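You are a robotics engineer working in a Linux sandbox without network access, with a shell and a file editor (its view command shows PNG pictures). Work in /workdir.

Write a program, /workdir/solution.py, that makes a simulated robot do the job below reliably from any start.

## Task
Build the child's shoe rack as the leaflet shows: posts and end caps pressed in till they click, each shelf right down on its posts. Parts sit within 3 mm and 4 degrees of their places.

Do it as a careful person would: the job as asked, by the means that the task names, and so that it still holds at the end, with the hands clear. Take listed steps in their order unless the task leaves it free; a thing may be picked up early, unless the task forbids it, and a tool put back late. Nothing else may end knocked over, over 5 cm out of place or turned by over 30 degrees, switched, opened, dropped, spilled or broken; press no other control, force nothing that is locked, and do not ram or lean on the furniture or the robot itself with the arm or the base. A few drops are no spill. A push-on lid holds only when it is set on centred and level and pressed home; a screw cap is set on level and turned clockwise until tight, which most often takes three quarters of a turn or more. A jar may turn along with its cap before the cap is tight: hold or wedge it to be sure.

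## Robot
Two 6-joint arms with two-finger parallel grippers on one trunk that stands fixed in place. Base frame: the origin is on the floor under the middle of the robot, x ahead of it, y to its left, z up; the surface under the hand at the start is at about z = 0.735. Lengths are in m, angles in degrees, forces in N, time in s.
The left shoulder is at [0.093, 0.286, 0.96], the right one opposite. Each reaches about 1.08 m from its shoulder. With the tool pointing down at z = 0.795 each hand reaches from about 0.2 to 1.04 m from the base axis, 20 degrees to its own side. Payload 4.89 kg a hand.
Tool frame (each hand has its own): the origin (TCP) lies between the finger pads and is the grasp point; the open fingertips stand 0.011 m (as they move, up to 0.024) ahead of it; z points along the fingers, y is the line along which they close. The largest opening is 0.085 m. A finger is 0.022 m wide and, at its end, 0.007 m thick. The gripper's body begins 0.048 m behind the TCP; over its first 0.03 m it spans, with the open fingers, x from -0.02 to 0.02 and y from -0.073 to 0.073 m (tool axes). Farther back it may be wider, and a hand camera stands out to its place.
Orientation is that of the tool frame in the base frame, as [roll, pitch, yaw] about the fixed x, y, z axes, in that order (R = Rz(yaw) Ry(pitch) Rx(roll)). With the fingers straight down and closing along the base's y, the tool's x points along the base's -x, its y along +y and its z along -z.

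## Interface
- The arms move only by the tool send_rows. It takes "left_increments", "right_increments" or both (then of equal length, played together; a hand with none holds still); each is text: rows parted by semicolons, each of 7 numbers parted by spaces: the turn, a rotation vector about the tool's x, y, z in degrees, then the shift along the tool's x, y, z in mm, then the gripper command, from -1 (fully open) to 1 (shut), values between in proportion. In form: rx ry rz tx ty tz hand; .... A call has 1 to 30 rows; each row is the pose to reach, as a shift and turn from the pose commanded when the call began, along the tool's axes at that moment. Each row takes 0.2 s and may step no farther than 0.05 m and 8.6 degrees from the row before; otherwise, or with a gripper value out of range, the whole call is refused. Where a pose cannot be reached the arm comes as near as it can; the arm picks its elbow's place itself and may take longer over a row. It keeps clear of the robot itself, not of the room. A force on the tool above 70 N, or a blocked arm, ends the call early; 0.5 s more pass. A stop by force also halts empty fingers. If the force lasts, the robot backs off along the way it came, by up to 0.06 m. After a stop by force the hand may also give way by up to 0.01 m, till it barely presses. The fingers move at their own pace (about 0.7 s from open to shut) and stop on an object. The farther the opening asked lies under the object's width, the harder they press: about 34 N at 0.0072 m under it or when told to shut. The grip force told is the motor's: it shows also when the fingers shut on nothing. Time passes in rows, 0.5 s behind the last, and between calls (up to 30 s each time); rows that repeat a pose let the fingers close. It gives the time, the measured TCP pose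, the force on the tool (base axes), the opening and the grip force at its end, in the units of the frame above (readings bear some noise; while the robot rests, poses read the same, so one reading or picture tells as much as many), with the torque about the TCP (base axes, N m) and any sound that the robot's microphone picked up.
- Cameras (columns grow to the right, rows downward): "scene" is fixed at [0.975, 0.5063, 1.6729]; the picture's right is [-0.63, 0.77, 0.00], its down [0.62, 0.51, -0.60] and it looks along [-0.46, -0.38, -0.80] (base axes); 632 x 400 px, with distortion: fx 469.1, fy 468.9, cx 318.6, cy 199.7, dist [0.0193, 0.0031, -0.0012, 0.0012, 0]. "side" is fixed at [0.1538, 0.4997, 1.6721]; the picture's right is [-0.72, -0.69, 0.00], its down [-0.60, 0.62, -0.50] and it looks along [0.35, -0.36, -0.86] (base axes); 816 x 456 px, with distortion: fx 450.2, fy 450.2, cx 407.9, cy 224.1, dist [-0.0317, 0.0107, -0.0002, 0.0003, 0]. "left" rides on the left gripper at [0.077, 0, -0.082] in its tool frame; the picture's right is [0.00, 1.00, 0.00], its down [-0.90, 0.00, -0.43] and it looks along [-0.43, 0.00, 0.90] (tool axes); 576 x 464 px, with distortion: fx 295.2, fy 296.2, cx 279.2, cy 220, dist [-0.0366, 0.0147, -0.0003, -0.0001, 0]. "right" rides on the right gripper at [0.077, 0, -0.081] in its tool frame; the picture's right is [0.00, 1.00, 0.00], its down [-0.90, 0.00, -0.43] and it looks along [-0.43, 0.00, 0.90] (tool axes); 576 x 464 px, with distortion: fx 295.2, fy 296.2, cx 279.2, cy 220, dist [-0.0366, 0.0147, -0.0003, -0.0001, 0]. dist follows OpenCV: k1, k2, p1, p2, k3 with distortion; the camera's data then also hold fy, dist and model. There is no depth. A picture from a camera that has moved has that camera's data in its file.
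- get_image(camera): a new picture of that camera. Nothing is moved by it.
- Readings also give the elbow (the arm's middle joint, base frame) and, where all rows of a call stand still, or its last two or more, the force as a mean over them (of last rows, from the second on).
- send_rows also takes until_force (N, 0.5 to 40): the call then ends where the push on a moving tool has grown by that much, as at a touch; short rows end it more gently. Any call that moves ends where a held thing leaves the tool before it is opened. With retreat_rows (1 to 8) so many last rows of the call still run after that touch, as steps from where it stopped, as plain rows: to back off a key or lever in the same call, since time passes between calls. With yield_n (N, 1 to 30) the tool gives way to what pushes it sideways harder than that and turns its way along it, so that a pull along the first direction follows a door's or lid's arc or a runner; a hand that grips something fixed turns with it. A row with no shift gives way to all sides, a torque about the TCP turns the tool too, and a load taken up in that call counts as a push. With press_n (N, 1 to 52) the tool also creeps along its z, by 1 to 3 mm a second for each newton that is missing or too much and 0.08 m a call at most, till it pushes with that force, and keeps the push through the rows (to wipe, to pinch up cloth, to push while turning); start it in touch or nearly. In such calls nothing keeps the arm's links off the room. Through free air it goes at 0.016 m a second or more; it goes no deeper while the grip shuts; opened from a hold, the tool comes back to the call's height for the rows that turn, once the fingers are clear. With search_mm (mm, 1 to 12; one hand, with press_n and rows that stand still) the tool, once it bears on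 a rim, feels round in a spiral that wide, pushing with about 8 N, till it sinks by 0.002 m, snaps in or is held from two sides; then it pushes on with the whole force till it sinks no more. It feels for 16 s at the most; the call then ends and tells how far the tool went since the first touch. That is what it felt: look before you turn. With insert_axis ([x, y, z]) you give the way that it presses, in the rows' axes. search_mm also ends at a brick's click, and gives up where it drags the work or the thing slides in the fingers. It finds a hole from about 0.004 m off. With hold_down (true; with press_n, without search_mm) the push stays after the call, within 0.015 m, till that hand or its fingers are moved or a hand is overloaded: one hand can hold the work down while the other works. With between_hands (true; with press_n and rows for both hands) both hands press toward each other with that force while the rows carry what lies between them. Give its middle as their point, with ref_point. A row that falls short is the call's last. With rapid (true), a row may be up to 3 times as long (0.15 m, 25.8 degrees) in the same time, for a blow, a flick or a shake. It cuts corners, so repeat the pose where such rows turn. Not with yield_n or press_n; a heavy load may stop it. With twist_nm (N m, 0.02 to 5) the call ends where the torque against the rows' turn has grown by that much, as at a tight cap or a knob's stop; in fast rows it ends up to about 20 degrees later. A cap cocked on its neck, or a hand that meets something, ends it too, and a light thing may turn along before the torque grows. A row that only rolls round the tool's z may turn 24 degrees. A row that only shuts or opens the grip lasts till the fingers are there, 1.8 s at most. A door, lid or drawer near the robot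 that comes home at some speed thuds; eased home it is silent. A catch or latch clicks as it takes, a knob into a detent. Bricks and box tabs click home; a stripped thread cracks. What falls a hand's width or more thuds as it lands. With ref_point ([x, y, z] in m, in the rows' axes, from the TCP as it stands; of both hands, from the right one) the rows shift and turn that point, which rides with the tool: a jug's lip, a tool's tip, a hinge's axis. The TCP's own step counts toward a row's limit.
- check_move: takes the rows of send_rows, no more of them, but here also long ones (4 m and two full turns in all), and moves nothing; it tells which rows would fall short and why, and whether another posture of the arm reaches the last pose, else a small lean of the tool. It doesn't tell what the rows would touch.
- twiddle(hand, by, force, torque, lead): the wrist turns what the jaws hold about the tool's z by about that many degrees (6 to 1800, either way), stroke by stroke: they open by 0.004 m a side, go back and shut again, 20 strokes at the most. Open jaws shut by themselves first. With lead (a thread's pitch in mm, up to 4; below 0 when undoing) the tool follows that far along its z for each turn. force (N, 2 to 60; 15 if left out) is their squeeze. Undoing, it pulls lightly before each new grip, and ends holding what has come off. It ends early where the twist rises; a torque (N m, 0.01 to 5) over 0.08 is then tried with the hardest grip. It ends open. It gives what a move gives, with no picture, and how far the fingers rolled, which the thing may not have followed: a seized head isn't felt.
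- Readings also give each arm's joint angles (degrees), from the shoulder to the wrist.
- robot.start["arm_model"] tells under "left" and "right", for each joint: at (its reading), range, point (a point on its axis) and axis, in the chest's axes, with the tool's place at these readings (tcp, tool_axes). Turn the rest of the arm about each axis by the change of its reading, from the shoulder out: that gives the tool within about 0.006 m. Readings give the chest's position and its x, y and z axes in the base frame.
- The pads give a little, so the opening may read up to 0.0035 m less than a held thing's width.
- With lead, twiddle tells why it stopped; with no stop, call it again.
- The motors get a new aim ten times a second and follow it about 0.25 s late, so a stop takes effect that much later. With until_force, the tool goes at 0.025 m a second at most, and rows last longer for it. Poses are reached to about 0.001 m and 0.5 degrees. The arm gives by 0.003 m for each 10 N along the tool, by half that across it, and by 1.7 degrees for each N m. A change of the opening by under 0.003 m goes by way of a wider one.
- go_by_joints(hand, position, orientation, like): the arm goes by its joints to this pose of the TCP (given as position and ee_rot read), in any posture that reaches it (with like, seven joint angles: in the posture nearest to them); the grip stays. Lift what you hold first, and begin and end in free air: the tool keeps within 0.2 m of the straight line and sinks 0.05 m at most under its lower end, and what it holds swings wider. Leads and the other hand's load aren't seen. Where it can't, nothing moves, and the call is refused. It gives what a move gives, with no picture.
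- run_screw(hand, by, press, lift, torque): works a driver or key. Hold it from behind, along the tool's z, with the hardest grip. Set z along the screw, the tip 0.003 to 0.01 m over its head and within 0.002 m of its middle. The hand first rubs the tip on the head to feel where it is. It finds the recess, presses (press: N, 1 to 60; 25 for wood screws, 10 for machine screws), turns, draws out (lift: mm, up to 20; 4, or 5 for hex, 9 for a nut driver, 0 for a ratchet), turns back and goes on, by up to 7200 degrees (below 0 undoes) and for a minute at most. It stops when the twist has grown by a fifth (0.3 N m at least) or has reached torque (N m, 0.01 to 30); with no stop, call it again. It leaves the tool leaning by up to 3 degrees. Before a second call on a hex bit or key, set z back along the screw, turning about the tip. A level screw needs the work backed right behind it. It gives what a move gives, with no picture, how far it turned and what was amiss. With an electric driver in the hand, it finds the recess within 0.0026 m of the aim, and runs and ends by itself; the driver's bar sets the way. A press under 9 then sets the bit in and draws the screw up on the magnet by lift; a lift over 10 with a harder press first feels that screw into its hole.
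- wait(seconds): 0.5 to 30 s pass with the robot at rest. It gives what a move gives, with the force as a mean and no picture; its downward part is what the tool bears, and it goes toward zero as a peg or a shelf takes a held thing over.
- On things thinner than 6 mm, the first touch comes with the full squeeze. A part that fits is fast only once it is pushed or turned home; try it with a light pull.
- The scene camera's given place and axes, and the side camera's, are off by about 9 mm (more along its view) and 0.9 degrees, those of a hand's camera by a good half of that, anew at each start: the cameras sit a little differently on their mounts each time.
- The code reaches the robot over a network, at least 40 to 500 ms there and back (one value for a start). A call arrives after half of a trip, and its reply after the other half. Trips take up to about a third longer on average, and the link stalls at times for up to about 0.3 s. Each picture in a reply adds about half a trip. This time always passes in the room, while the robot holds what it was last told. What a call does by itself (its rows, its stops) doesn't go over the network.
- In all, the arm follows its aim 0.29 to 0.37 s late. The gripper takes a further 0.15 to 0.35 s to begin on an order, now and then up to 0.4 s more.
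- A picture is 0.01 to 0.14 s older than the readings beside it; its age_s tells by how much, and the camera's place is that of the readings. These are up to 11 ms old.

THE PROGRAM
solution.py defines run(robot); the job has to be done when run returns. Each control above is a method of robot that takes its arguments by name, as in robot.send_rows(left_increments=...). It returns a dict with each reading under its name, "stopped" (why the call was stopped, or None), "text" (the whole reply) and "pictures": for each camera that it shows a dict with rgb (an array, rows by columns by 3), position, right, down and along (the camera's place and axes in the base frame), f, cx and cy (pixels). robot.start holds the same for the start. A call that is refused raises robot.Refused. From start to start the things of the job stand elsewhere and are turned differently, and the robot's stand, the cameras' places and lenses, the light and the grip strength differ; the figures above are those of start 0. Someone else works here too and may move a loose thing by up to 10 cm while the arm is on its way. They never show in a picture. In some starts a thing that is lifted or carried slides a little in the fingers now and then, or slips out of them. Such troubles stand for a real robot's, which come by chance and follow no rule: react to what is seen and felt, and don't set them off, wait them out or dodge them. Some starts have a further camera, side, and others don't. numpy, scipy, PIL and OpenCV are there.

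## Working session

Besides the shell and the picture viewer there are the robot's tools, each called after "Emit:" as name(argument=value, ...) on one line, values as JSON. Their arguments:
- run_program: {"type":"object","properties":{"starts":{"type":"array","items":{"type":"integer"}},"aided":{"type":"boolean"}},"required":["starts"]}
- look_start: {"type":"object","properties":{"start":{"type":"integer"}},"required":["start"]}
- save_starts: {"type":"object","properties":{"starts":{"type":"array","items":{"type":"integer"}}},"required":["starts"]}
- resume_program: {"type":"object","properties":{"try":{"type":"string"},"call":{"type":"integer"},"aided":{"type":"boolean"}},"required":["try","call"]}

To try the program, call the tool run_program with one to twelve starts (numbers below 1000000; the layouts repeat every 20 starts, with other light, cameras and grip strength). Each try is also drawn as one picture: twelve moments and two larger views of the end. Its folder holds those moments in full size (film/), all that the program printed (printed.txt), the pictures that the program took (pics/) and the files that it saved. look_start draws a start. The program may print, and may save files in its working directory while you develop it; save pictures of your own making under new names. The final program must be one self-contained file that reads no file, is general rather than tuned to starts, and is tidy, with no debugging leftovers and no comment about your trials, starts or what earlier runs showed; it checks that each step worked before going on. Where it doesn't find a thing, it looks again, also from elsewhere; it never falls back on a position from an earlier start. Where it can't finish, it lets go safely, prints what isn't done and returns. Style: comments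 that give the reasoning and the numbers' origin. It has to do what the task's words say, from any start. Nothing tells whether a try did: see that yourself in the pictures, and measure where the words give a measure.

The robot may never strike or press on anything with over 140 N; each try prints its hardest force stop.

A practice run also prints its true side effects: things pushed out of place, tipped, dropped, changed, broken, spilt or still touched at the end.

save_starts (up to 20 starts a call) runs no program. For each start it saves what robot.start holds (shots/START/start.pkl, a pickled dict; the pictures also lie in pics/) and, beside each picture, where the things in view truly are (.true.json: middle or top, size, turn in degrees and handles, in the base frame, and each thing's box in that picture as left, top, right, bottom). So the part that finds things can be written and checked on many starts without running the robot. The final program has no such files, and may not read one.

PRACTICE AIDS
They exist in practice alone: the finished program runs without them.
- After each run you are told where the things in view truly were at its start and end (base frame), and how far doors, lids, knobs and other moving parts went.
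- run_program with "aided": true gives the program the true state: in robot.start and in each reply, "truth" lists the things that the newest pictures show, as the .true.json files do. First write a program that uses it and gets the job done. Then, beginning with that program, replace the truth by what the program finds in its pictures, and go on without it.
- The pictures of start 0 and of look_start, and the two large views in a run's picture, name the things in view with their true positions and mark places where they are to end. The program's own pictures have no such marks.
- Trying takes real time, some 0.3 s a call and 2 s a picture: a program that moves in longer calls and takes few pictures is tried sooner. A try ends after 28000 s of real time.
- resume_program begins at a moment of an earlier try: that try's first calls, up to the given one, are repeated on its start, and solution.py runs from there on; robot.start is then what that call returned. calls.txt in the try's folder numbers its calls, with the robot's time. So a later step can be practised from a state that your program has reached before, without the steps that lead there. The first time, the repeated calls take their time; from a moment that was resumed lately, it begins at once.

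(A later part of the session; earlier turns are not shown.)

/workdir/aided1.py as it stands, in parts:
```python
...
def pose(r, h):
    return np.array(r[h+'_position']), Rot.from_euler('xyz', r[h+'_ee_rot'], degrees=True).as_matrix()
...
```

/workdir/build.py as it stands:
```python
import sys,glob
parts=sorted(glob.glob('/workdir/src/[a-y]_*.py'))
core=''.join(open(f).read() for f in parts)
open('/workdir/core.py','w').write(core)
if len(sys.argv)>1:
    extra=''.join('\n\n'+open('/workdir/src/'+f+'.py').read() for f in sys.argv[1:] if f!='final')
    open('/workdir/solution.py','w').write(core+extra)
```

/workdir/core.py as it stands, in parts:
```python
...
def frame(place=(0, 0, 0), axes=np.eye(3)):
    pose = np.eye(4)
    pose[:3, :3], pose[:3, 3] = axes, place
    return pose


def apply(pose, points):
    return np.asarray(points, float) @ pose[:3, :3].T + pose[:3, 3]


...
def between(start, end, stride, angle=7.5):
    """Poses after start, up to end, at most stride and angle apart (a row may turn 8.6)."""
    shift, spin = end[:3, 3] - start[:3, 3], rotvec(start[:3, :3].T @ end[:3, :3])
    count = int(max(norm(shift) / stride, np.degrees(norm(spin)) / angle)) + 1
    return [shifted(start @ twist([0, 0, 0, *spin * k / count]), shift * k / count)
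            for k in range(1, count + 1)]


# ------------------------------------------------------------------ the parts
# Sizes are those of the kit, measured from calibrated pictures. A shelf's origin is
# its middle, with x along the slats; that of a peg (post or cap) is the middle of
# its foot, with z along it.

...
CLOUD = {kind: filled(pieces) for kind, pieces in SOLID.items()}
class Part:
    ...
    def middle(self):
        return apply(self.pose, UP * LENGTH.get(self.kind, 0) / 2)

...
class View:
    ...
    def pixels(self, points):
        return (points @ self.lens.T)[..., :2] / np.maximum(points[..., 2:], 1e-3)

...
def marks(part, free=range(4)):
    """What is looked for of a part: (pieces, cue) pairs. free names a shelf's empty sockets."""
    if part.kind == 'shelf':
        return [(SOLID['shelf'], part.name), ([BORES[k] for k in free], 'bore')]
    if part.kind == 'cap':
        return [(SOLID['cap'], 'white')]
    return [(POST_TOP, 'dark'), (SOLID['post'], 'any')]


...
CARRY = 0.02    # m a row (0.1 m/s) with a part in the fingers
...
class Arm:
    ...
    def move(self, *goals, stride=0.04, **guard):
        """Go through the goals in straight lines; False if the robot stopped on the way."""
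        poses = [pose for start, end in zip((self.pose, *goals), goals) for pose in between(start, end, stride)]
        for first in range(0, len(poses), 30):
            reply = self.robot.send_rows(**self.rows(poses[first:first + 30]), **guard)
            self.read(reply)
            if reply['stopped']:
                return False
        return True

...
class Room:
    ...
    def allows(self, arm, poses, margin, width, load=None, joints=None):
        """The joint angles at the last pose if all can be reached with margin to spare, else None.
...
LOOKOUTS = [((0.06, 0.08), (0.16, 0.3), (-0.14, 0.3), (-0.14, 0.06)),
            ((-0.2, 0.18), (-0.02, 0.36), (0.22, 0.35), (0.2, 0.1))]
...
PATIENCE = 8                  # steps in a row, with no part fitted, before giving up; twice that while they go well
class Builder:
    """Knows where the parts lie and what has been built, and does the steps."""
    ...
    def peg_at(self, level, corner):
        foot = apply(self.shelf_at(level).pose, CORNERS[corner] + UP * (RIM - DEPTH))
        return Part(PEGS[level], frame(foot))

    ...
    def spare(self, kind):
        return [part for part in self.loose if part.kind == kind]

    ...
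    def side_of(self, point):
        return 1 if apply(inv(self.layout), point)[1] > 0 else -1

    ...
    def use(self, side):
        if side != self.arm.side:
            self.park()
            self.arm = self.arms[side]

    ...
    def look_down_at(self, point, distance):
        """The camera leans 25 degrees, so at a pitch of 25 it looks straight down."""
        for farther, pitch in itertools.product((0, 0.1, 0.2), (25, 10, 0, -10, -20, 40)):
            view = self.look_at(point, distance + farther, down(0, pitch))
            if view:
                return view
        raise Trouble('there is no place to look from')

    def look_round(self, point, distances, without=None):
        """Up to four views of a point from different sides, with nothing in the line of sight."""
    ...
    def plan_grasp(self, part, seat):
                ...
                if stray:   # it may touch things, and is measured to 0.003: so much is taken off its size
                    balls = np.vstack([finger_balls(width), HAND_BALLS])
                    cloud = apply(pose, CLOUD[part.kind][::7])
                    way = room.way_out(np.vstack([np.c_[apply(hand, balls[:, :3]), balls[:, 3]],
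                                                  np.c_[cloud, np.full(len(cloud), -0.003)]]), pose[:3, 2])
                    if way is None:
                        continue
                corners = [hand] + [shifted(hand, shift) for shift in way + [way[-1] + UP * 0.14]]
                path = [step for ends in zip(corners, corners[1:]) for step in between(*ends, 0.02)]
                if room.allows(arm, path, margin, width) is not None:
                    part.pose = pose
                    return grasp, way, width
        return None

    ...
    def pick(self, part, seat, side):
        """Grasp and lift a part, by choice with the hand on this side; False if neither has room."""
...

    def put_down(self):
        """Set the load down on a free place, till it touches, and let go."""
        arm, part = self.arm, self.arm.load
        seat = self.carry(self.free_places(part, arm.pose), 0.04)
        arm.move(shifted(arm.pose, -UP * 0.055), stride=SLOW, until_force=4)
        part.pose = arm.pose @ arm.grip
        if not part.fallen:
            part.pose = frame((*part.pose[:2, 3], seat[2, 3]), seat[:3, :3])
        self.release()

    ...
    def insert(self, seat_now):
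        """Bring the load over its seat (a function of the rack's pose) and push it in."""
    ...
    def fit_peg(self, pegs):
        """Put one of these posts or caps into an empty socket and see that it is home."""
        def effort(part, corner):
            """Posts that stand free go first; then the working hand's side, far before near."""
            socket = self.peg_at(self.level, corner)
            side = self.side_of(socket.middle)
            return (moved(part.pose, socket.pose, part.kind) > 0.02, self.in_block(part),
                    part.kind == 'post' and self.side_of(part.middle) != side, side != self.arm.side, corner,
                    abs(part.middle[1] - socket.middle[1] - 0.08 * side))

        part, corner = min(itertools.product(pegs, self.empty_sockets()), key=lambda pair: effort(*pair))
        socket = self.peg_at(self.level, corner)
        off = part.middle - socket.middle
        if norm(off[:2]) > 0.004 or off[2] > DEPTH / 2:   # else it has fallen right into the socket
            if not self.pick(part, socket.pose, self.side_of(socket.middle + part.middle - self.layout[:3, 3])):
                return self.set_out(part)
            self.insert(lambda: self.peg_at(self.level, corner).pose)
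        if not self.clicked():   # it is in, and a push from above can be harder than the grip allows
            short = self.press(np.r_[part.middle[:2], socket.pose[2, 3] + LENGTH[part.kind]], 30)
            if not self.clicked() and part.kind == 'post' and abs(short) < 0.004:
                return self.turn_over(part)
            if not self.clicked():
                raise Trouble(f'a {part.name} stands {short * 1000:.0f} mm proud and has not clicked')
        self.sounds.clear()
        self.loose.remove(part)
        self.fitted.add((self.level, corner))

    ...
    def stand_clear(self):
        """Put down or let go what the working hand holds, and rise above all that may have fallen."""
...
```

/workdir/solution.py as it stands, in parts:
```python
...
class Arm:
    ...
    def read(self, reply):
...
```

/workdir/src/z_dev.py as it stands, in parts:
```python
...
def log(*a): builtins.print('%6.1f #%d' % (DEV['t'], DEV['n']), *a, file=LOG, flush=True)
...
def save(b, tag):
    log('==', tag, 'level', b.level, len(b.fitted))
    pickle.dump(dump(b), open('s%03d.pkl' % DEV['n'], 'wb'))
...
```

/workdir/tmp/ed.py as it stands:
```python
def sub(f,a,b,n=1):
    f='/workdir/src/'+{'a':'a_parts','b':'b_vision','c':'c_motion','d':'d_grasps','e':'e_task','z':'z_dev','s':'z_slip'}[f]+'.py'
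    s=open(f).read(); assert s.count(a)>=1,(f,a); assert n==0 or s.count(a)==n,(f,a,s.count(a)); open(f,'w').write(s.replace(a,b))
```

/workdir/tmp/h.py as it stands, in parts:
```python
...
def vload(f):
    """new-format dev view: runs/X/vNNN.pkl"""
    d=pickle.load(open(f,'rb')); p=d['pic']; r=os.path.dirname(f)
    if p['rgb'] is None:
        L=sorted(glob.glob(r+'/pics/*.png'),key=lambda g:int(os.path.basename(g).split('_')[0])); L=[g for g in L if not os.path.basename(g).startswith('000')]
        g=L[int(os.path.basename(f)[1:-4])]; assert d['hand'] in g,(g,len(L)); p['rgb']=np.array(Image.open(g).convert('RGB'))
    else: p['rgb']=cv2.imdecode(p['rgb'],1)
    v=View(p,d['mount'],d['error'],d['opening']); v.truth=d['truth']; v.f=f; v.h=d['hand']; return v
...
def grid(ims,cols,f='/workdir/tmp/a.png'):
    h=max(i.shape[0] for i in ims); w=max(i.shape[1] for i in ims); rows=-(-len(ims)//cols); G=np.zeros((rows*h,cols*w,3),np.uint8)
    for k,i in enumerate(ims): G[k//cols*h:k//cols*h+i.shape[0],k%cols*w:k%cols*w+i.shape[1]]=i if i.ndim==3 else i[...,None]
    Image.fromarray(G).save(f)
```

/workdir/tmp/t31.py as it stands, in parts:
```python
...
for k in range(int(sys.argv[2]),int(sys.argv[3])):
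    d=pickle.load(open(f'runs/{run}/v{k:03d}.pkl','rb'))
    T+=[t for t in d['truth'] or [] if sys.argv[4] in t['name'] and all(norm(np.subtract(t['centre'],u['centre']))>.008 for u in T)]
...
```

Emit:
run_program(starts=[21,23,27,29,30,31], aided=true)

```text
start 21: the program ran to its end; ended at 455 s after 293 calls; force stops 0; side effects: none; picture: runs/027_start21/film.png
truly, at the start (base frame, m): blue rack shelf middle [0.502, 0.042, 0.761], turned -90.0 degrees; yellow rack shelf middle [0.397, 0.345, 0.761], turned -90.0 degrees; red rack shelf middle [0.397, -0.261, 0.761], turned -90.0 degrees; steel post middle [0.575, 0.405, 0.817], turned -90.0 degrees; steel post middle [0.575, 0.353, 0.817], turned -90.0 degrees; steel post middle [0.575, 0.301, 0.817], turned -90.0 degrees; steel post middle [0.575, 0.249, 0.817], turned -90.0 degrees; steel post middle [0.575, -0.165, 0.817], turned -90.0 degrees; steel post middle [0.575, -0.217, 0.817], turned -90.0 degrees; steel post middle [0.575, -0.269, 0.817], turned -90.0 degrees; steel post middle [0.575, -0.321, 0.817], turned -90.0 degrees; end cap middle [0.327, 0.132, 0.758], turned -90.0 degrees; end cap middle [0.327, 0.072, 0.758], turned -90.0 degrees; end cap middle [0.337, 0.017, 0.758], turned -108.0 degrees; end cap middle [0.311, -0.089, 0.758], turned 42.0 degrees; post block middle [0.575, 0.327, 0.754], turned -90.0 degrees
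truly, at the end (base frame, m): blue rack shelf middle [0.501, 0.042, 0.761], turned -90.0 degrees; yellow rack shelf middle [0.501, 0.042, 0.905], turned -90.0 degrees; red rack shelf middle [0.501, 0.042, 1.049], turned -90.0 degrees; steel post middle [0.405, 0.163, 0.977], turned -90.0 degrees; steel post middle [0.597, 0.163, 0.977], turned -90.0 degrees; steel post middle [0.405, 0.163, 0.833], turned -94.0 degrees; steel post middle [0.597, 0.163, 0.833], turned -90.0 degrees; steel post middle [0.597, -0.079, 0.833], turned -90.0 degrees; steel post middle [0.405, -0.079, 0.833], turned -90.0 degrees; steel post middle [0.597, -0.079, 0.977], turned -90.0 degrees; steel post middle [0.405, -0.079, 0.977], turned -90.0 degrees; end cap middle [0.597, 0.163, 1.067], turned -93.0 degrees; end cap middle [0.405, 0.162, 1.067], turned -89.0 degrees; end cap middle [0.405, -0.08, 1.067], turned -108.0 degrees; end cap middle [0.597, -0.079, 1.067], turned 42.0 degrees
The shoe rack is built.

start 23: the program ran to its end; ended at 460 s after 301 calls; force stops 0; side effects: none; picture: runs/027_start23/film.png
truly, at the start (base frame, m): blue rack shelf middle [0.603, 0.048, 0.761], turned -89.0 degrees; yellow rack shelf middle [0.493, 0.349, 0.761], turned -89.0 degrees; red rack shelf middle [0.504, -0.257, 0.761], turned -89.0 degrees; steel post middle [0.67, 0.412, 0.817], turned -89.0 degrees; steel post middle [0.671, 0.36, 0.817], turned -89.0 degrees; steel post middle [0.672, 0.308, 0.817], turned -89.0 degrees; steel post middle [0.673, 0.256, 0.817], turned -89.0 degrees; steel post middle [0.68, -0.158, 0.817], turned -89.0 degrees; steel post middle [0.681, -0.21, 0.817], turned -89.0 degrees; steel post middle [0.682, -0.262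, 0.817], turned -89.0 degrees; steel post middle [0.683, -0.314, 0.817], turned -89.0 degrees; end cap middle [0.408, 0.165, 0.758], turned -53.0 degrees; end cap middle [0.435, 0.063, 0.758], turned 95.0 degrees; end cap middle [0.429, 0.015, 0.758], turned -89.0 degrees; end cap middle [0.406, -0.072, 0.758], turned -34.0 degrees; post block middle [0.671, 0.334, 0.754], turned -89.0 degrees
truly, at the end (base frame, m): blue rack shelf middle [0.603, 0.047, 0.761], turned -89.0 degrees; yellow rack shelf middle [0.603, 0.048, 0.905], turned -89.0 degrees; red rack shelf middle [0.604, 0.048, 1.049], turned -89.0 degrees; steel post middle [0.506, 0.168, 0.977], turned -89.0 degrees; steel post middle [0.698, 0.17, 0.977], turned -89.0 degrees; steel post middle [0.506, 0.167, 0.833], turned -89.0 degrees; steel post middle [0.698, 0.17, 0.833], turned -89.0 degrees; steel post middle [0.701, -0.072, 0.833], turned -89.0 degrees; steel post middle [0.509, -0.075, 0.833], turned -89.0 degrees; steel post middle [0.701, -0.072, 0.977], turned -89.0 degrees; steel post middle [0.509, -0.074, 0.977], turned -89.0 degrees; end cap middle [0.698, 0.17, 1.067], turned -52.0 degrees; end cap middle [0.506, 0.168, 1.067], turned 95.0 degrees; end cap middle [0.509, -0.074, 1.067], turned -89.0 degrees; end cap middle [0.701, -0.071, 1.067], turned -34.0 degrees
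The shoe rack is built.

start 27: the program ran to its end; ended at 1836 s after 927 calls; force stops 0; side effects: rack cap2 on the floor; picture: runs/027_start27/film.png
truly, at the start (base frame, m): blue rack shelf middle [0.602, 0.042, 0.761], turned -90.0 degrees; yellow rack shelf middle [0.497, 0.345, 0.761], turned -90.0 degrees; red rack shelf middle [0.497, -0.261, 0.761], turned -90.0 degrees; steel post middle [0.675, 0.405, 0.817], turned -90.0 degrees; steel post middle [0.675, 0.353, 0.817], turned -90.0 degrees; steel post middle [0.675, 0.301, 0.817], turned -90.0 degrees; steel post middle [0.675, 0.249, 0.817], turned -90.0 degrees; steel post middle [0.675, -0.165, 0.817], turned -90.0 degrees; steel post middle [0.675, -0.217, 0.817], turned -90.0 degrees; steel post middle [0.675, -0.269, 0.817], turned -90.0 degrees; steel post middle [0.675, -0.321, 0.817], turned -90.0 degrees; end cap middle [0.411, 0.147, 0.758], turned 6.0 degrees; end cap middle [0.427, 0.072, 0.758], turned -90.0 degrees; end cap middle [0.427, 0.012, 0.758], turned -90.0 degrees; end cap middle [0.416, -0.085, 0.758], turned 81.0 degrees; post block middle [0.675, 0.327, 0.754], turned -90.0 degrees
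truly, at the end (base frame, m): blue rack shelf middle [0.602, 0.042, 0.761], turned -90.0 degrees; yellow rack shelf middle [0.602, 0.042, 0.905], turned -90.0 degrees; red rack shelf middle [0.603, 0.043, 1.049], turned -90.0 degrees; steel post middle [0.507, 0.163, 0.977], turned -90.0 degrees; steel post middle [0.699, 0.163, 0.977], turned -90.0 degrees; steel post middle [0.506, 0.163, 0.833], turned -90.0 degrees; steel post middle [0.698, 0.163, 0.833], turned -84.0 degrees; steel post middle [0.698, -0.079, 0.833], turned -90.0 degrees; steel post middle [0.506, -0.079, 0.833], turned -90.0 degrees; steel post middle [0.698, -0.079, 0.977], turned -90.0 degrees; steel post middle [0.506, -0.079, 0.977], turned -90.0 degrees; end cap middle [0.699, 0.163, 1.067], turned 7.0 degrees; end cap middle [0.506, -0.078, 1.067], turned -90.0 degrees; end cap middle [0.275, 0.066, 0.013], turned -156.0 degrees; end cap middle [0.698, -0.079, 1.067], turned 82.0 degrees
Not fitted: cap
196:the red has left the fingers; 273:the cap has left the fingers; 350:no cap lies where one seemed to; 408:no cap lies where one seemed to; 466:no cap lies where one seemed to; 541:no cap lies where one seemed to; 592:a cap is nowhere to be seen; 642:a cap is nowhere to be seen; 700:no cap lies where one seemed to; 757:no cap lies where one seemed to; 808:a cap is nowhere to be seen; 866:no cap lies where one seemed to

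start 29: the program ran to its end; ended at 424 s after 297 calls; force stops 0; side effects: none; picture: runs/027_start29/film.png
truly, at the start (base frame, m): blue rack shelf middle [0.502, -0.008, 0.761], turned -90.0 degrees; yellow rack shelf middle [0.397, 0.295, 0.761], turned -90.0 degrees; red rack shelf middle [0.397, -0.311, 0.761], turned -90.0 degrees; steel post middle [0.575, 0.355, 0.817], turned -90.0 degrees; steel post middle [0.575, 0.303, 0.817], turned -90.0 degrees; steel post middle [0.575, 0.251, 0.817], turned -90.0 degrees; steel post middle [0.575, 0.199, 0.817], turned -90.0 degrees; steel post middle [0.575, -0.215, 0.817], turned -90.0 degrees; steel post middle [0.575, -0.267, 0.817], turned -90.0 degrees; steel post middle [0.575, -0.319, 0.817], turned -90.0 degrees; steel post middle [0.575, -0.371, 0.817], turned -90.0 degrees; end cap middle [0.338, 0.125, 0.758], turned 11.0 degrees; end cap middle [0.338, 0.012, 0.758], turned 64.0 degrees; end cap middle [0.327, -0.038, 0.758], turned -90.0 degrees; end cap middle [0.359, -0.14, 0.758], turned 178.0 degrees; post block middle [0.575, 0.277, 0.754], turned -90.0 degrees
truly, at the end (base frame, m): blue rack shelf middle [0.502, -0.008, 0.761], turned -90.0 degrees; yellow rack shelf middle [0.503, -0.008, 0.905], turned -90.0 degrees; red rack shelf middle [0.503, -0.008, 1.049], turned -90.0 degrees; steel post middle [0.407, 0.114, 0.977], turned -90.0 degrees; steel post middle [0.599, 0.113, 0.977], turned -90.0 degrees; steel post middle [0.407, 0.113, 0.833], turned -90.0 degrees; steel post middle [0.599, 0.113, 0.833], turned -90.0 degrees; steel post middle [0.598, -0.129, 0.833], turned -90.0 degrees; steel post middle [0.406, -0.129, 0.833], turned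 -90.0 degrees; steel post middle [0.599, -0.129, 0.977], turned -90.0 degrees; steel post middle [0.407, -0.128, 0.977], turned -90.0 degrees; end cap middle [0.6, 0.113, 1.067], turned 11.0 degrees; end cap middle [0.408, 0.114, 1.067], turned 64.0 degrees; end cap middle [0.407, -0.128, 1.067], turned -90.0 degrees; end cap middle [0.599, -0.129, 1.067], turned 178.0 degrees
The shoe rack is built.

start 30: the program ran to its end; ended at 495 s after 299 calls; force stops 0; side effects: none; picture: runs/027_start30/film.png
truly, at the start (base frame, m): blue rack shelf middle [0.452, -0.003, 0.761], turned -90.0 degrees; yellow rack shelf middle [0.346, 0.299, 0.761], turned -90.0 degrees; red rack shelf middle [0.347, -0.307, 0.761], turned -90.0 degrees; steel post middle [0.524, 0.36, 0.817], turned -90.0 degrees; steel post middle [0.524, 0.308, 0.817], turned -90.0 degrees; steel post middle [0.524, 0.256, 0.817], turned -90.0 degrees; steel post middle [0.524, 0.204, 0.817], turned -90.0 degrees; steel post middle [0.525, -0.21, 0.817], turned -90.0 degrees; steel post middle [0.525, -0.262, 0.817], turned -90.0 degrees; steel post middle [0.525, -0.314, 0.817], turned -90.0 degrees; steel post middle [0.526, -0.366, 0.817], turned -90.0 degrees; end cap middle [0.253, 0.116, 0.758], turned -169.0 degrees; end cap middle [0.254, 0.032, 0.758], turned 33.0 degrees; end cap middle [0.277, -0.034, 0.758], turned -90.0 degrees; end cap middle [0.253, -0.13, 0.758], turned -77.0 degrees; rack leaflet middle [0.722, 0.105, 0.868], turned -90.0 degrees
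truly, at the end (base frame, m): blue rack shelf middle [0.452, -0.004, 0.761], turned -90.0 degrees; yellow rack shelf middle [0.452, -0.004, 0.905], turned -90.0 degrees; red rack shelf middle [0.453, -0.004, 1.049], turned -90.0 degrees; steel post middle [0.356, 0.117, 0.977], turned -90.0 degrees; steel post middle [0.548, 0.117, 0.977], turned -90.0 degrees; steel post middle [0.355, 0.117, 0.833], turned -90.0 degrees; steel post middle [0.547, 0.117, 0.833], turned -90.0 degrees; steel post middle [0.548, -0.125, 0.833], turned -90.0 degrees; steel post middle [0.356, -0.125, 0.833], turned -90.0 degrees; steel post middle [0.548, -0.125, 0.977], turned -90.0 degrees; steel post middle [0.356, -0.125, 0.977], turned -90.0 degrees; end cap middle [0.549, 0.117, 1.067], turned -170.0 degrees; end cap middle [0.357, 0.117, 1.067], turned 33.0 degrees; end cap middle [0.357, -0.125, 1.067], turned -90.0 degrees; end cap middle [0.549, -0.125, 1.067], turned -78.0 degrees
The shoe rack is built.

start 31: the program ran to its end; ended at 450 s after 295 calls; force stops 0; side effects: none; picture: runs/027_start31/film.png
truly, at the start (base frame, m): blue rack shelf middle [0.452, 0.042, 0.761], turned -90.0 degrees; yellow rack shelf middle [0.341, 0.389, 0.761], turned 101.0 degrees; red rack shelf middle [0.347, -0.261, 0.761], turned -90.0 degrees; steel post middle [0.525, 0.405, 0.817], turned -90.0 degrees; steel post middle [0.525, 0.353, 0.817], turned -90.0 degrees; steel post middle [0.525, 0.301, 0.817], turned -90.0 degrees; steel post middle [0.525, 0.249, 0.817], turned -90.0 degrees; steel post middle [0.525, -0.165, 0.817], turned -90.0 degrees; steel post middle [0.525, -0.217, 0.817], turned -90.0 degrees; steel post middle [0.525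, -0.269, 0.817], turned -90.0 degrees; steel post middle [0.525, -0.321, 0.817], turned -90.0 degrees; end cap middle [0.309, 0.173, 0.758], turned -22.0 degrees; end cap middle [0.277, 0.072, 0.758], turned -90.0 degrees; end cap middle [0.277, 0.012, 0.758], turned -90.0 degrees; end cap middle [0.297, -0.082, 0.758], turned -78.0 degrees; post block middle [0.525, 0.327, 0.754], turned -90.0 degrees
truly, at the end (base frame, m): blue rack shelf middle [0.452, 0.041, 0.761], turned -90.0 degrees; yellow rack shelf middle [0.453, 0.042, 0.905], turned 90.0 degrees; red rack shelf middle [0.453, 0.042, 1.049], turned -90.0 degrees; steel post middle [0.356, 0.162, 0.977], turned -90.0 degrees; steel post middle [0.548, 0.163, 0.977], turned -90.0 degrees; steel post middle [0.356, 0.162, 0.833], turned -90.0 degrees; steel post middle [0.548, 0.163, 0.833], turned -90.0 degrees; steel post middle [0.548, -0.079, 0.833], turned -90.0 degrees; steel post middle [0.356, -0.08, 0.833], turned -90.0 degrees; steel post middle [0.549, -0.079, 0.977], turned -90.0 degrees; steel post middle [0.357, -0.08, 0.977], turned -90.0 degrees; end cap middle [0.549, 0.163, 1.067], turned -22.0 degrees; end cap middle [0.357, 0.163, 1.067], turned -90.0 degrees; end cap middle [0.357, -0.079, 1.067], turned -89.0 degrees; end cap middle [0.549, -0.079, 1.067], turned -78.0 degrees
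The shoe rack is built.
```

```bash
cd /workdir
grep -n -B12 -A6 "cap has left" runs/027_start27/log.txt | cut -c1-220; grep -h -E "left the tool" runs/*/log.txt | cut -c1-120; grep -c SLID runs/027*/log.txt; grep -E "MISS|PRESS" runs/027*/log.txt
```

```text
149- 441.3 #259   held p80 0.72 d [ 0.7 -0.5  0.2] cap [ 717.2  -85.5 1108.3] yaw 0.1 tilt 0.1 vs truth [ 0.2 -0.5 -1.7] tilt 1 
150- 441.3 #259   rack p80 0.81 d [0.1 0.6 0.3] red [ 603.2   42.  1048.9] yaw -0.1 tilt 0.0 vs truth [ 0.2  0.  -0.1] tilt 0
151- 444.3 #261   settle 2 miss 0.3
152- 444.3 #262   held p81 0.88 d [ 0.2 -0.1 -0.2] cap [ 698.9  -78.5 1085.5] yaw 0.1 tilt 0.1 vs truth [ 0.9 -0.5 -1.5] tilt 1 
153- 447.6 #263     r [ 699.5  -78.8 1090.8] [-0.4, -0.1, -2.0] 0.0276 10 stopped in row snap
154- 447.6 #263   push short 0.1 snap 
155- 451.0 #265 == fit_peg level 2 9
156- 451.0 #265   grasp right [ 0.  0. 30.] slant 0 at [ 0.   0.  40.5] way (1, array([ 0.,  0., 50.])) w 40 cpu 0.2
157- 455.3 #267   locate p82 0.92 cap [428.6  12.1 757.6] yaw 0.0 tilt 0.0 vs truth [ 1.6  0.1 -0.4] tilt 0
158- 456.9 #268   settle 1 miss 0.6
159- 456.9 #269   locate p83 0.94 cap [428.7  12.2 757.6] yaw 0.0 tilt 0.0 vs truth [ 1.7  0.2 -0.4] tilt 0
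160- 467.5 #273     r [ 471.4  -25.6 1111.4] [0.4, 1.0, 0.4] 0.0 None stopped in row 19 (right hand): the held thing left the tool; the commanded pose is now the measured one thud, thud, thud, thud
161: 467.5 #273 !! read: the cap has left the fingers (pic 83, share 0.94)
162- 469.9 #275 == search level 2 9
163- 492.5 #292   rack p91 0.91 d [0.4 0.1 0.2] red [ 603.6   42.1 1049.1] yaw -0.1 tilt 0.0 vs truth [0.6 0.1 0.1] tilt 0
164- 540.7 #317   rack p103 0.91 d [-0.   0.1 -0. ] red [ 603.6   42.2 1049.1] yaw -0.1 tilt 0.0 vs truth [0.6 0.2 0.1] tilt 0
165- 556.5 #325   found p107 cpu 35 missing 0 0
166- 556.5 #325 == fit_peg level 2 9
167- 556.5 #325   grasp right [  0. -15.   0.] slant 15 at [-5.2  0.  39.8] way (1, array([ 0.,  0., 50.])) w 40 cpu 0.1
   189.9 left [0.3758 0.1648 1.0747] [-0.7, -0.1, 0.1] 0.0001 stopped in row 10 (left hand): the held thing left the too
   124.6 left [0.4976 0.3458 0.9122] [0.9, 0.4, 0.0] 0.0 stopped in row 10 (left hand): the held thing left the tool; th
  63.7 #46     r [485.8 -29.7 992.7] [0.8, 0.3, -0.8] 0.0001 None stopped in row 10 (right hand): the held thing left th
 580.9 #330     r [ 400.1 -260.2 1005.4] [1.2, -0.1, 0.1] 0.0 None stopped in row 12 (right hand): the held thing left t
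 674.7 #378     r [ 397.2 -258.2  821.2] [-0.4, 0.3, -0.4] 0.0002 None stopped in row 3 (right hand): the held thing lef
 464.5 #281     r [ 368.7 -245.2 1087.6] [0.1, -0.5, 0.6] 0.0001 None stopped in row 19 (right hand): the held thing lef
 153.0 #88     r [ 590.  -240.8  947.1] [-0.3, 0.0, 0.8] 0.0002 None stopped in row 12 (right hand): the held thing left
1173.3 #701     l [365.4 326.3 823.6] [-1.0, -0.2, -0.2] 0.0 None stopped in row 1 (left hand): the held thing left the 
1500.0 #892     l [364.9 325.7 824. ] [0.1, 0.2, 0.5] 0.0 None stopped in row 1 (left hand): the held thing left the too
4769.0 #2864     l [363.6 327.9 822.9] [0.5, 0.4, -0.3] 0.0 None stopped in row 1 (left hand): the held thing left the t
 387.3 #202     l [531.2 221.9 948. ] [-0.2, -0.4, -0.5] 0.0002 None stopped in row 13 (left hand): the held thing left 
 317.5 #196     r [ 532.  -158.4 1090.2] [-0.2, -0.2, -0.3] 0.0 None stopped in row 22 (right hand): the held thing left
 467.5 #273     r [ 471.4  -25.6 1111.4] [0.4, 1.0, 0.4] 0.0 None stopped in row 19 (right hand): the held thing left th
runs/027_start21/log.txt:2
runs/027_start23/log.txt:1
runs/027_start27/log.txt:2
runs/027_start29/log.txt:0
runs/027_start30/log.txt:0
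runs/027_start31/log.txt:0
```

```bash
cd /workdir; cat > tmp/p4.py <<'E'
from ed import *
sub('a','''            for k in range(1, count + 1)]
''','''            for k in range(1, count + 1)]


def through(corners, stride):
    """Poses along straight lines from the first corner through all the others."""
    return [pose for ends in zip(corners, corners[1:]) for pose in between(*ends, stride)]
''')
sub('c','''        poses = [pose for start, end in zip((self.pose, *goals), goals) for pose in between(start, end, stride)]
''','''        poses = through((self.pose, *goals), stride)
''')
sub('e','''                path = [step for ends in zip(corners, corners[1:]) for step in between(*ends, 0.02)]
                if room.allows(arm, path, margin, width) is not None:
''','''                if room.allows(arm, through(corners, 0.02), margin, width) is not None:
''')
sub('e','''    def put_down(self):
''','''    def carry_inward(self, side):
        """Take a cap round the rack's corner to that end of it, to be raised there.

        The caps lie at the table's edge, and from the rack's height one bounces a long way.
        """
        arm, room = self.arm, self.room()
        x, y, z = apply(inv(self.rack), arm.pose[:3, 3])
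        end, load = side * max(0.23, side * y), apply(arm.grip, CLOUD['cap'])
        for wide in (x, x - 0.02, x - 0.04):
            corners = [frame(place, arm.pose[:3, :3]) for place in apply(self.rack, [(wide, y, z), (wide, end, z), (0, end, z)])]
            if x < -0.05 and room.allows(arm, through([arm.pose] + corners, 0.02), 0.003, arm.opening, load) is not None:
                arm.move(*corners, stride=CARRY)
                return

    def put_down(self):
''')
sub('e','''            self.insert(lambda: self.peg_at(self.level, corner).pose)
''','''            if part.kind == 'cap':
                self.carry_inward(self.side_of(socket.middle))
            self.insert(lambda: self.peg_at(self.level, corner).pose)
''')
E
tmp/r tmp/p4.py
cat > src/z_high.py <<'E'
# practice: forced cap drops on the high part of the way (after z_slip)
import os
CHANCE.update(post=0, cap=0, shelf=0); PATIENCE = 3
_inward = Builder.carry_inward
def inward(self, side):
    _inward(self, side); r = np.random.default_rng(list(os.urandom(4)))
    log('  inward', apply(inv(self.layout), self.arm.pose[:3, 3]) * 1e3)
    if r.random() < .8 and SL['count'].get('cap', 0) < 8:
        SL['count']['cap'] = SL['count'].get('cap', 0) + 1; SL['left'] = r.uniform(0.05, 0.42)
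Builder.carry_inward = inward
E
cat tmp/mkres.py; cat src/z_resume.py | cut -c1-200; grep -n "== fit_peg level 2 8" runs/027_start21/log.txt
```

```text
# tmp/r tmp/mkres.py RUN N [sure] -> src/z_resume.py ; then build z_dev z_resume and resume at call N
from h import *
import re,base64,zlib
run,n=sys.argv[1],int(sys.argv[2]); sure=len(sys.argv)>3
state=pickle.load(open('runs/%s/s%03d.pkl'%(run,n),'rb'))
src=run
k1=int(re.search(r'found p(\d+)',open('runs/%s/log.txt'%run).read())[1]); F=[]
L=sorted([g for g in glob.glob('runs/%s/pics/*.png'%run) if not os.path.basename(g).startswith('000')],key=lambda g:int(os.path.basename(g).split('_')[0]))
for k in range(1,k1+1):
    d=pickle.load(open('runs/%s/v%03d.pkl'%(run,k),'rb'))
    if d['error'].any():
        d['truth']=None; d['pic']['rgb']=cv2.imencode('.jpg',np.array(Image.open(L[k]).convert('RGB')),[1,92])[1].tobytes(); F.append(d)
blob=base64.b64encode(zlib.compress(pickle.dumps((state,F))))
open('src/z_resume.py','w').write('''import base64, zlib
_init2 = Builder.__init__
def init2(self, robot):
    (d, side, A), F = pickle.loads(zlib.decompress(base64.b64decode(BLOB)))
    now = dict(robot.start); robot.start = dict(pickle.loads(zlib.decompress(base64.b64decode(START))))
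    _init2(self, robot); self.__dict__.update({k: unplain(v) for k, v in d.items()}); self.arm = self.arms[side]; DEV['n'] = %d
    for s, a in A.items():
        self.arms[s].__dict__.update({k: unplain(v) for k, v in a.items() if k != 'sounds'})
        self.arms[s].tool_in_model = inv(self.arms[s].links(self.arms[s].joints)[-1]) @ self.arms[s].pose
    for f in F: f['pic']['rgb'] = cv2.imdecode(np.frombuffer(f['pic']['rgb'], np.uint8), 1)
    self.first_views = [View(f['pic'], f['mount'], f['error'], f['opening']) for f in F]; self.setbacks = 0
    if %r:
        _search, _clear = self.search, self.stand_clear
        def once(): self.search, self.stand_clear = _search, _clear
        self.search, self.stand_clear = once, lambda: None
Builder.__init__ = init2
BLOB = %r
START = %r
'''%(n,sure,blob,base64.b64encode(zlib.compress(pickle.dumps({k:({h:{a:b for a,b in v[h].items() if a!='rgb'} for h in ('left','right')} if k=='pictures' else v) for k,v in pickle.load(open('shots/0/start.pkl','rb')).items()})))))
import base64, zlib
_init2 = Builder.__init__
def init2(self, robot):
    (d, side, A), F = pickle.loads(zlib.decompress(base64.b64decode(BLOB)))
    now = dict(robot.start); robot.start = dict(pickle.loads(zlib.decompress(base64.b64decode(START))))
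    _init2(self, robot); self.__dict__.update({k: unplain(v) for k, v in d.items()}); self.arm = self.arms[side]; DEV['n'] = 142
    for s, a in A.items():
        self.arms[s].__dict__.update({k: unplain(v) for k, v in a.items() if k != 'sounds'})
        self.arms[s].tool_in_model = inv(self.arms[s].links(self.arms[s].joints)[-1]) @ self.arms[s].pose
    for f in F: f['pic']['rgb'] = cv2.imdecode(np.frombuffer(f['pic']['rgb'], np.uint8), 1)
    self.first_views = [View(f['pic'], f['mount'], f['error'], f['opening']) for f in F]; self.setbacks = 0
    if True:
        _search, _clear = self.search, self.stand_clear
        def once(): self.search, self.stand_clear = _search, _clear
        self.search, self.stand_clear = once, lambda: None
Builder.__init__ = init2
BLOB = b'eJzMuQdUVNuyNtrkDILkqAIioEhUcoMISJacQXKOTU4NIiLY5IwEkZyzZJqM5Jxzzjk1+bW63Xfcc7f77HvG/7/3JmM0vWrWrPVVrar51VztjRzl9RUB8H14Rj6CoFrqudo4OkRCiK0drWxdWXQNbOyNWKwcLR3M9Ozt9VwjIdi69kYGNtYgB3tHA4fIiEg
START = b'eJzNVntQFHUcPx7nA9ABa7TxNWfpRArX7T3gQG1PmVyTAU18geHNcbfHHh23d3t7PHzFTENqrGSyZinpjA4pmYZmgznZUpqlpiaOhTEZIqM1loBl5vSw3+5vd9l7gNFf7h87u7/v+/P7fn7fX1Xslu5ElfCsYZOZoX6a9HpxB5vLxNJ4Bc0ua4pWqWhXKW
123: 341.4 #227 == fit_peg level 2 8
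```

```bash
cd /workdir; tmp/r tmp/mkres.py 027_start21 227 sure; python3 build.py z_dev z_slip z_high z_resume; python3 -c "import ast;ast.parse(open('solution.py').read())"
```

```text
(no output)
```

Emit:
resume_program(try="027_start21", call=227, aided=true)

```text
start 21: the program ran to its end; ended at 582 s after 126 calls; force stops 0; side effects: none; picture: runs/028_start21/film.png
truly, at the start (base frame, m): blue rack shelf middle [0.502, 0.042, 0.761], turned -90.0 degrees; yellow rack shelf middle [0.397, 0.345, 0.761], turned -90.0 degrees; red rack shelf middle [0.397, -0.261, 0.761], turned -90.0 degrees; steel post middle [0.575, 0.405, 0.817], turned -90.0 degrees; steel post middle [0.575, 0.353, 0.817], turned -90.0 degrees; steel post middle [0.575, 0.301, 0.817], turned -90.0 degrees; steel post middle [0.575, 0.249, 0.817], turned -90.0 degrees; steel post middle [0.575, -0.165, 0.817], turned -90.0 degrees; steel post middle [0.575, -0.217, 0.817], turned -90.0 degrees; steel post middle [0.575, -0.269, 0.817], turned -90.0 degrees; steel post middle [0.575, -0.321, 0.817], turned -90.0 degrees; end cap middle [0.327, 0.132, 0.758], turned -90.0 degrees; end cap middle [0.327, 0.072, 0.758], turned -90.0 degrees; end cap middle [0.337, 0.017, 0.758], turned -108.0 degrees; end cap middle [0.311, -0.089, 0.758], turned 42.0 degrees; post block middle [0.575, 0.327, 0.754], turned -90.0 degrees
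truly, at the end (base frame, m): blue rack shelf middle [0.501, 0.042, 0.761], turned -90.0 degrees; yellow rack shelf middle [0.501, 0.042, 0.905], turned -90.0 degrees; red rack shelf middle [0.501, 0.042, 1.049], turned -90.0 degrees; steel post middle [0.405, 0.163, 0.977], turned -90.0 degrees; steel post middle [0.597, 0.163, 0.977], turned -90.0 degrees; steel post middle [0.405, 0.163, 0.833], turned -94.0 degrees; steel post middle [0.597, 0.163, 0.833], turned -90.0 degrees; steel post middle [0.597, -0.079, 0.833], turned -90.0 degrees; steel post middle [0.405, -0.079, 0.833], turned -90.0 degrees; steel post middle [0.597, -0.079, 0.977], turned -90.0 degrees; steel post middle [0.405, -0.079, 0.977], turned -90.0 degrees; end cap middle [0.327, 0.132, 0.758], turned -90.0 degrees; end cap middle [0.327, 0.072, 0.758], turned -90.0 degrees; end cap middle [0.337, 0.017, 0.758], turned -108.0 degrees; end cap middle [0.405, -0.421, 0.748], turned 81.0 degrees
Not fitted: cap, cap, cap, cap
238:F-cap; 298:no cap lies where one seemed to; 351:the cap is not where it was
```

```bash
cd /workdir; cut -c1-170 runs/028_start21/log.txt | head -24; cat > tmp/t27.py <<'E'
# crops round a point: RUN k0 k1 x y z [half]
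from h import *
run='runs/'+sys.argv[1]; P=np.array(sys.argv[4:7],float); ims=[]; H=int(sys.argv[7]) if len(sys.argv)>7 else 30
for k in range(int(sys.argv[2]),int(sys.argv[3])):
    v=vload(f'{run}/v{k:03d}.pkl'); u,w=v.pixels(apply(v.eye,P)).astype(int)
    if not(0<u<576 and 0<w<464): continue
    im=cv2.copyMakeBorder(np.clip(v.rgb,0,255).astype(np.uint8),400,400,400,400,0)
    c=cv2.resize(im[w+400-H:w+400+H,u+400-H:u+400+H],(180,180),interpolation=cv2.INTER_CUBIC); cv2.putText(c,str(k),(2,12),0,.4,(0,255,0)); ims.append(c)
grid(ims,7)
E
tmp/r tmp/t27.py 028_start21 3 24 .405 -.421 .748
```

```text
   0.0 #227 == fit_peg level 2 8
   0.0 #227   grasp right [0. 0. 0.] slant 0 at [ 0.   0.  40.5] way (1, array([ 0.,  0., 50.])) w 40 cpu 0.1
 345.5 #229   locate p0 0.85 cap [310.6 -89.3 757.7] yaw 0.0 tilt 0.0 vs truth [-0.4 -0.3 -0.3] tilt 0
 347.1 #230   settle 1 miss 0.5
 347.1 #231   locate p1 0.84 cap [310.6 -89.4 757.6] yaw 0.0 tilt 0.0 vs truth [-0.4 -0.4 -0.4] tilt 0
 356.8 #235   inward [  -0.3 -228.6  100.8]
 362.4 #237     r [ 508.  -181.1 1078.9] [-0.5, -1.7, 0.4] 0.0364 None  thud, thud
 364.0 #238 FORCED cap [   4.9 -223.4  303.5]
 366.6 #240 == search level 2 8
 389.2 #257   rack p9 0.87 d [ 0.9 -0.   0.6] red [ 500.9   42.  1049.6] yaw -0.1 tilt 0.0 vs truth [-0.1 -0.   0.6] tilt 0
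 431.1 #282   rack p21 0.89 d [-0.1  0.2 -0.3] red [ 500.8   42.2 1049.4] yaw -0.2 tilt 0.0 vs truth [-0.2  0.2  0.4] tilt 0
 446.1 #290   found p25 cpu 30 missing 0 0 
      cap [337.   15.5 771.5] yaw 180.0 tilt 180.0 vs truth [-0.  -1.5 13.5] tilt 0 
      cap [703.8 -57.9 775. ] yaw -96.2 tilt 90.2 vs truth [366.8 -74.9  17. ] tilt 0
 446.1 #290 == set_out level 2 8
 477.8 #298 !! study: no cap lies where one seemed to (pic 29, share 0.17)
 480.4 #299 == search level 2 8
 504.0 #316   rack p37 0.90 d [ 0.6 -0.1  0.2] red [ 501.4   42.1 1049.6] yaw -0.1 tilt 0.0 vs truth [0.4 0.1 0.6] tilt 0
 544.8 #341   rack p49 0.93 d [ 0.1 -0.1 -0. ] red [ 501.5   42.  1049.6] yaw -0.1 tilt 0.0 vs truth [ 0.5 -0.   0.6] tilt 0
 559.9 #349   found p53 cpu 30 missing 0 0
 559.9 #349 == fit_peg level 2 8
 559.9 #349   grasp right [ -0. -25.  75.] slant 25 at [-2.2 -8.2 38.6] way (1, array([ 0.,  0., 50.])) w 40 cpu 0.3
 575.8 #351 !! locate: the cap is not where it was (pic 54, share 0.23)
 581.5 #353 end cpu 70Traceback (most recent call last):
  File "<string>", line 2, in <module>
    import sys; sys.path.insert(0,'/workdir/tmp'); sys.argv=sys.argv[1:]; exec(open(sys.argv[0]).read())
                                                                          ~~~~^^^^^^^^^^^^^^^^^^^^^^^^^^
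  File "<string>", line 5, in <module>
  File "/workdir/tmp/h.py", line 17, in vload
    g=L[int(os.path.basename(f)[1:-4])]; assert d['hand'] in g,(g,len(L)); p['rgb']=np.array(Image.open(g).convert('RGB'))
                                                ^^^^^^^^^^^^^^
AssertionError: ('runs/028_start21/pics/286_right.png', 56)
```

View /workdir/tmp/a.png

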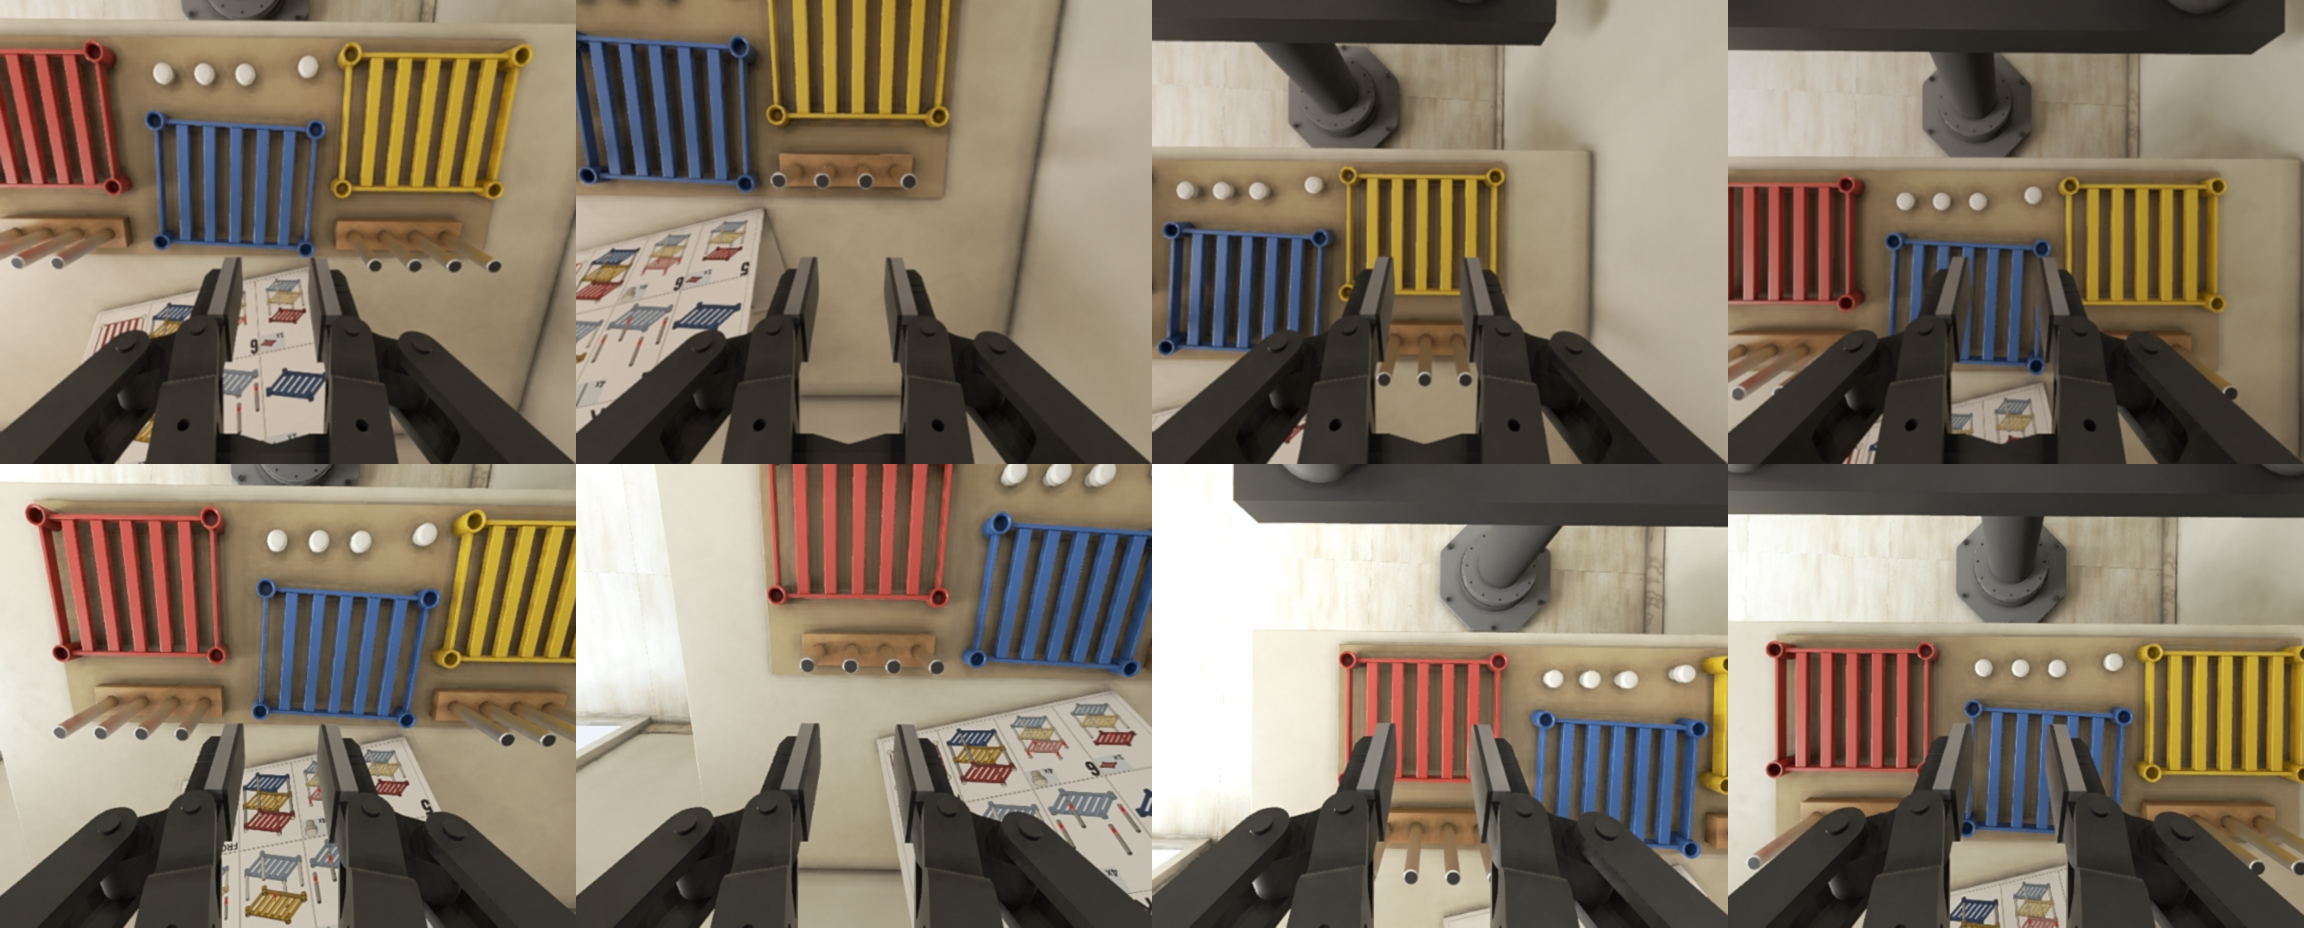

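```bash
cd /workdir; ls runs/028_start21/pics/*.png | head -5; ls runs/028_start21/v*.pkl | wc -l; python3 - <<'E'
s=open('/workdir/tmp/h.py').read()
s=s.replace("        g=L[int(os.path.basename(f)[1:-4])];","        L=L[len(L)-len(glob.glob(r+'/v*.pkl')):]; g=L[int(os.path.basename(f)[1:-4])];")
open('/workdir/tmp/h.py','w').write(s)
E
tmp/r tmp/t27.py 028_start21 2 24 .405 -.421 .748
```

```text
runs/028_start21/pics/263_right.png
runs/028_start21/pics/266_right.png
runs/028_start21/pics/268_right.png
runs/028_start21/pics/280_right.png
runs/028_start21/pics/282_right.png
55
```

View /workdir/tmp/a.png

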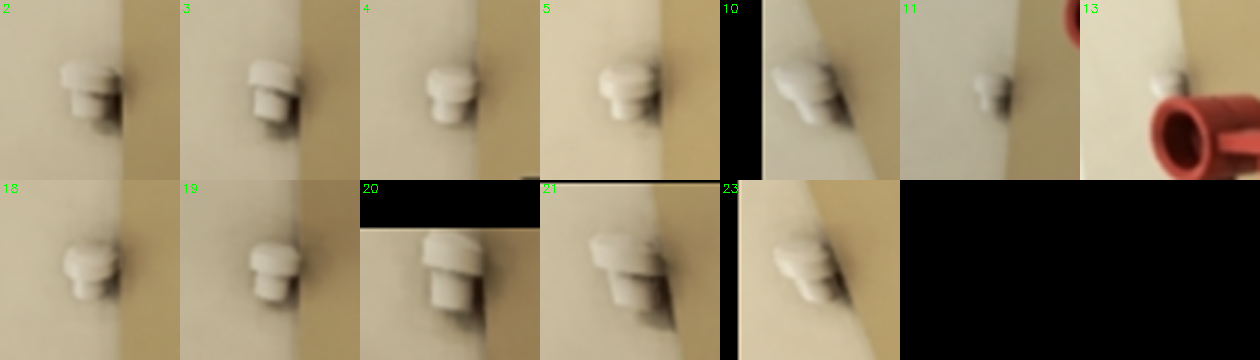

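```bash
cd /workdir; cat > src/z_scatter.py <<'E'
# practice: drop all four caps on the high part of the way, then photograph them (after z_slip)
import os
CHANCE.update(post=0, cap=0, shelf=0)
class Done(Exception): pass
_inward = Builder.carry_inward
def inward(self, side):
    _inward(self, side); r = np.random.default_rng(list(os.urandom(4))); SL['left'] = r.uniform(0.08, 0.42)
Builder.carry_inward = inward
_step = Builder.step
def step(self):
    if self.level < 2: return _step(self)
    for k, cap in enumerate(sorted(self.spare('cap'), key=lambda c: c.middle[1])):
        side = -1 if k < 2 else 1; socket = [self.peg_at(2, c) for c in range(4) if self.side_of(self.peg_at(2, c).middle) == side][k % 2]
        try:
            if self.pick(cap, socket.pose, side): self.carry_inward(side); self.insert(lambda: socket.pose)
        except Trouble: self.stand_clear()
        self.loose.remove(cap)
    save(self, 'scattered'); T = []
    def note():
        T.extend(t for t in DEV['truth'] or [] if 'cap' in t['name'] and all(norm(np.subtract(t['centre'], u['centre'])) > .01 for u in T))
    for lookouts in LOOKOUTS:
        for side in (self.arm.side, -self.arm.side):
            self.use(side)
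            for x, y in lookouts: self.look_down_at(apply(self.layout, (x, y * side, 0)), 0.52); note()
    log('surveyed', DEV['pic'])
    for t in sorted(T, key=lambda t: -self.arm.side * t['centre'][1]):
        p = np.array(t['centre']); k = DEV['pic']
        if p[2] > .7:
            try: self.use(self.side_of(p)); self.look_round(p, (0.22, 0.32, 0.42))
            except Trouble: pass
        log('CAP', apply(inv(self.layout), p) * 1e3, 'tilt', t['tilt'], 'views', k + 1, DEV['pic'] + 1, 'base', *p)
    self.setbacks = 99
Builder.step = step
E
python3 build.py z_dev z_slip z_scatter z_resume
```

```text
(no output)
```

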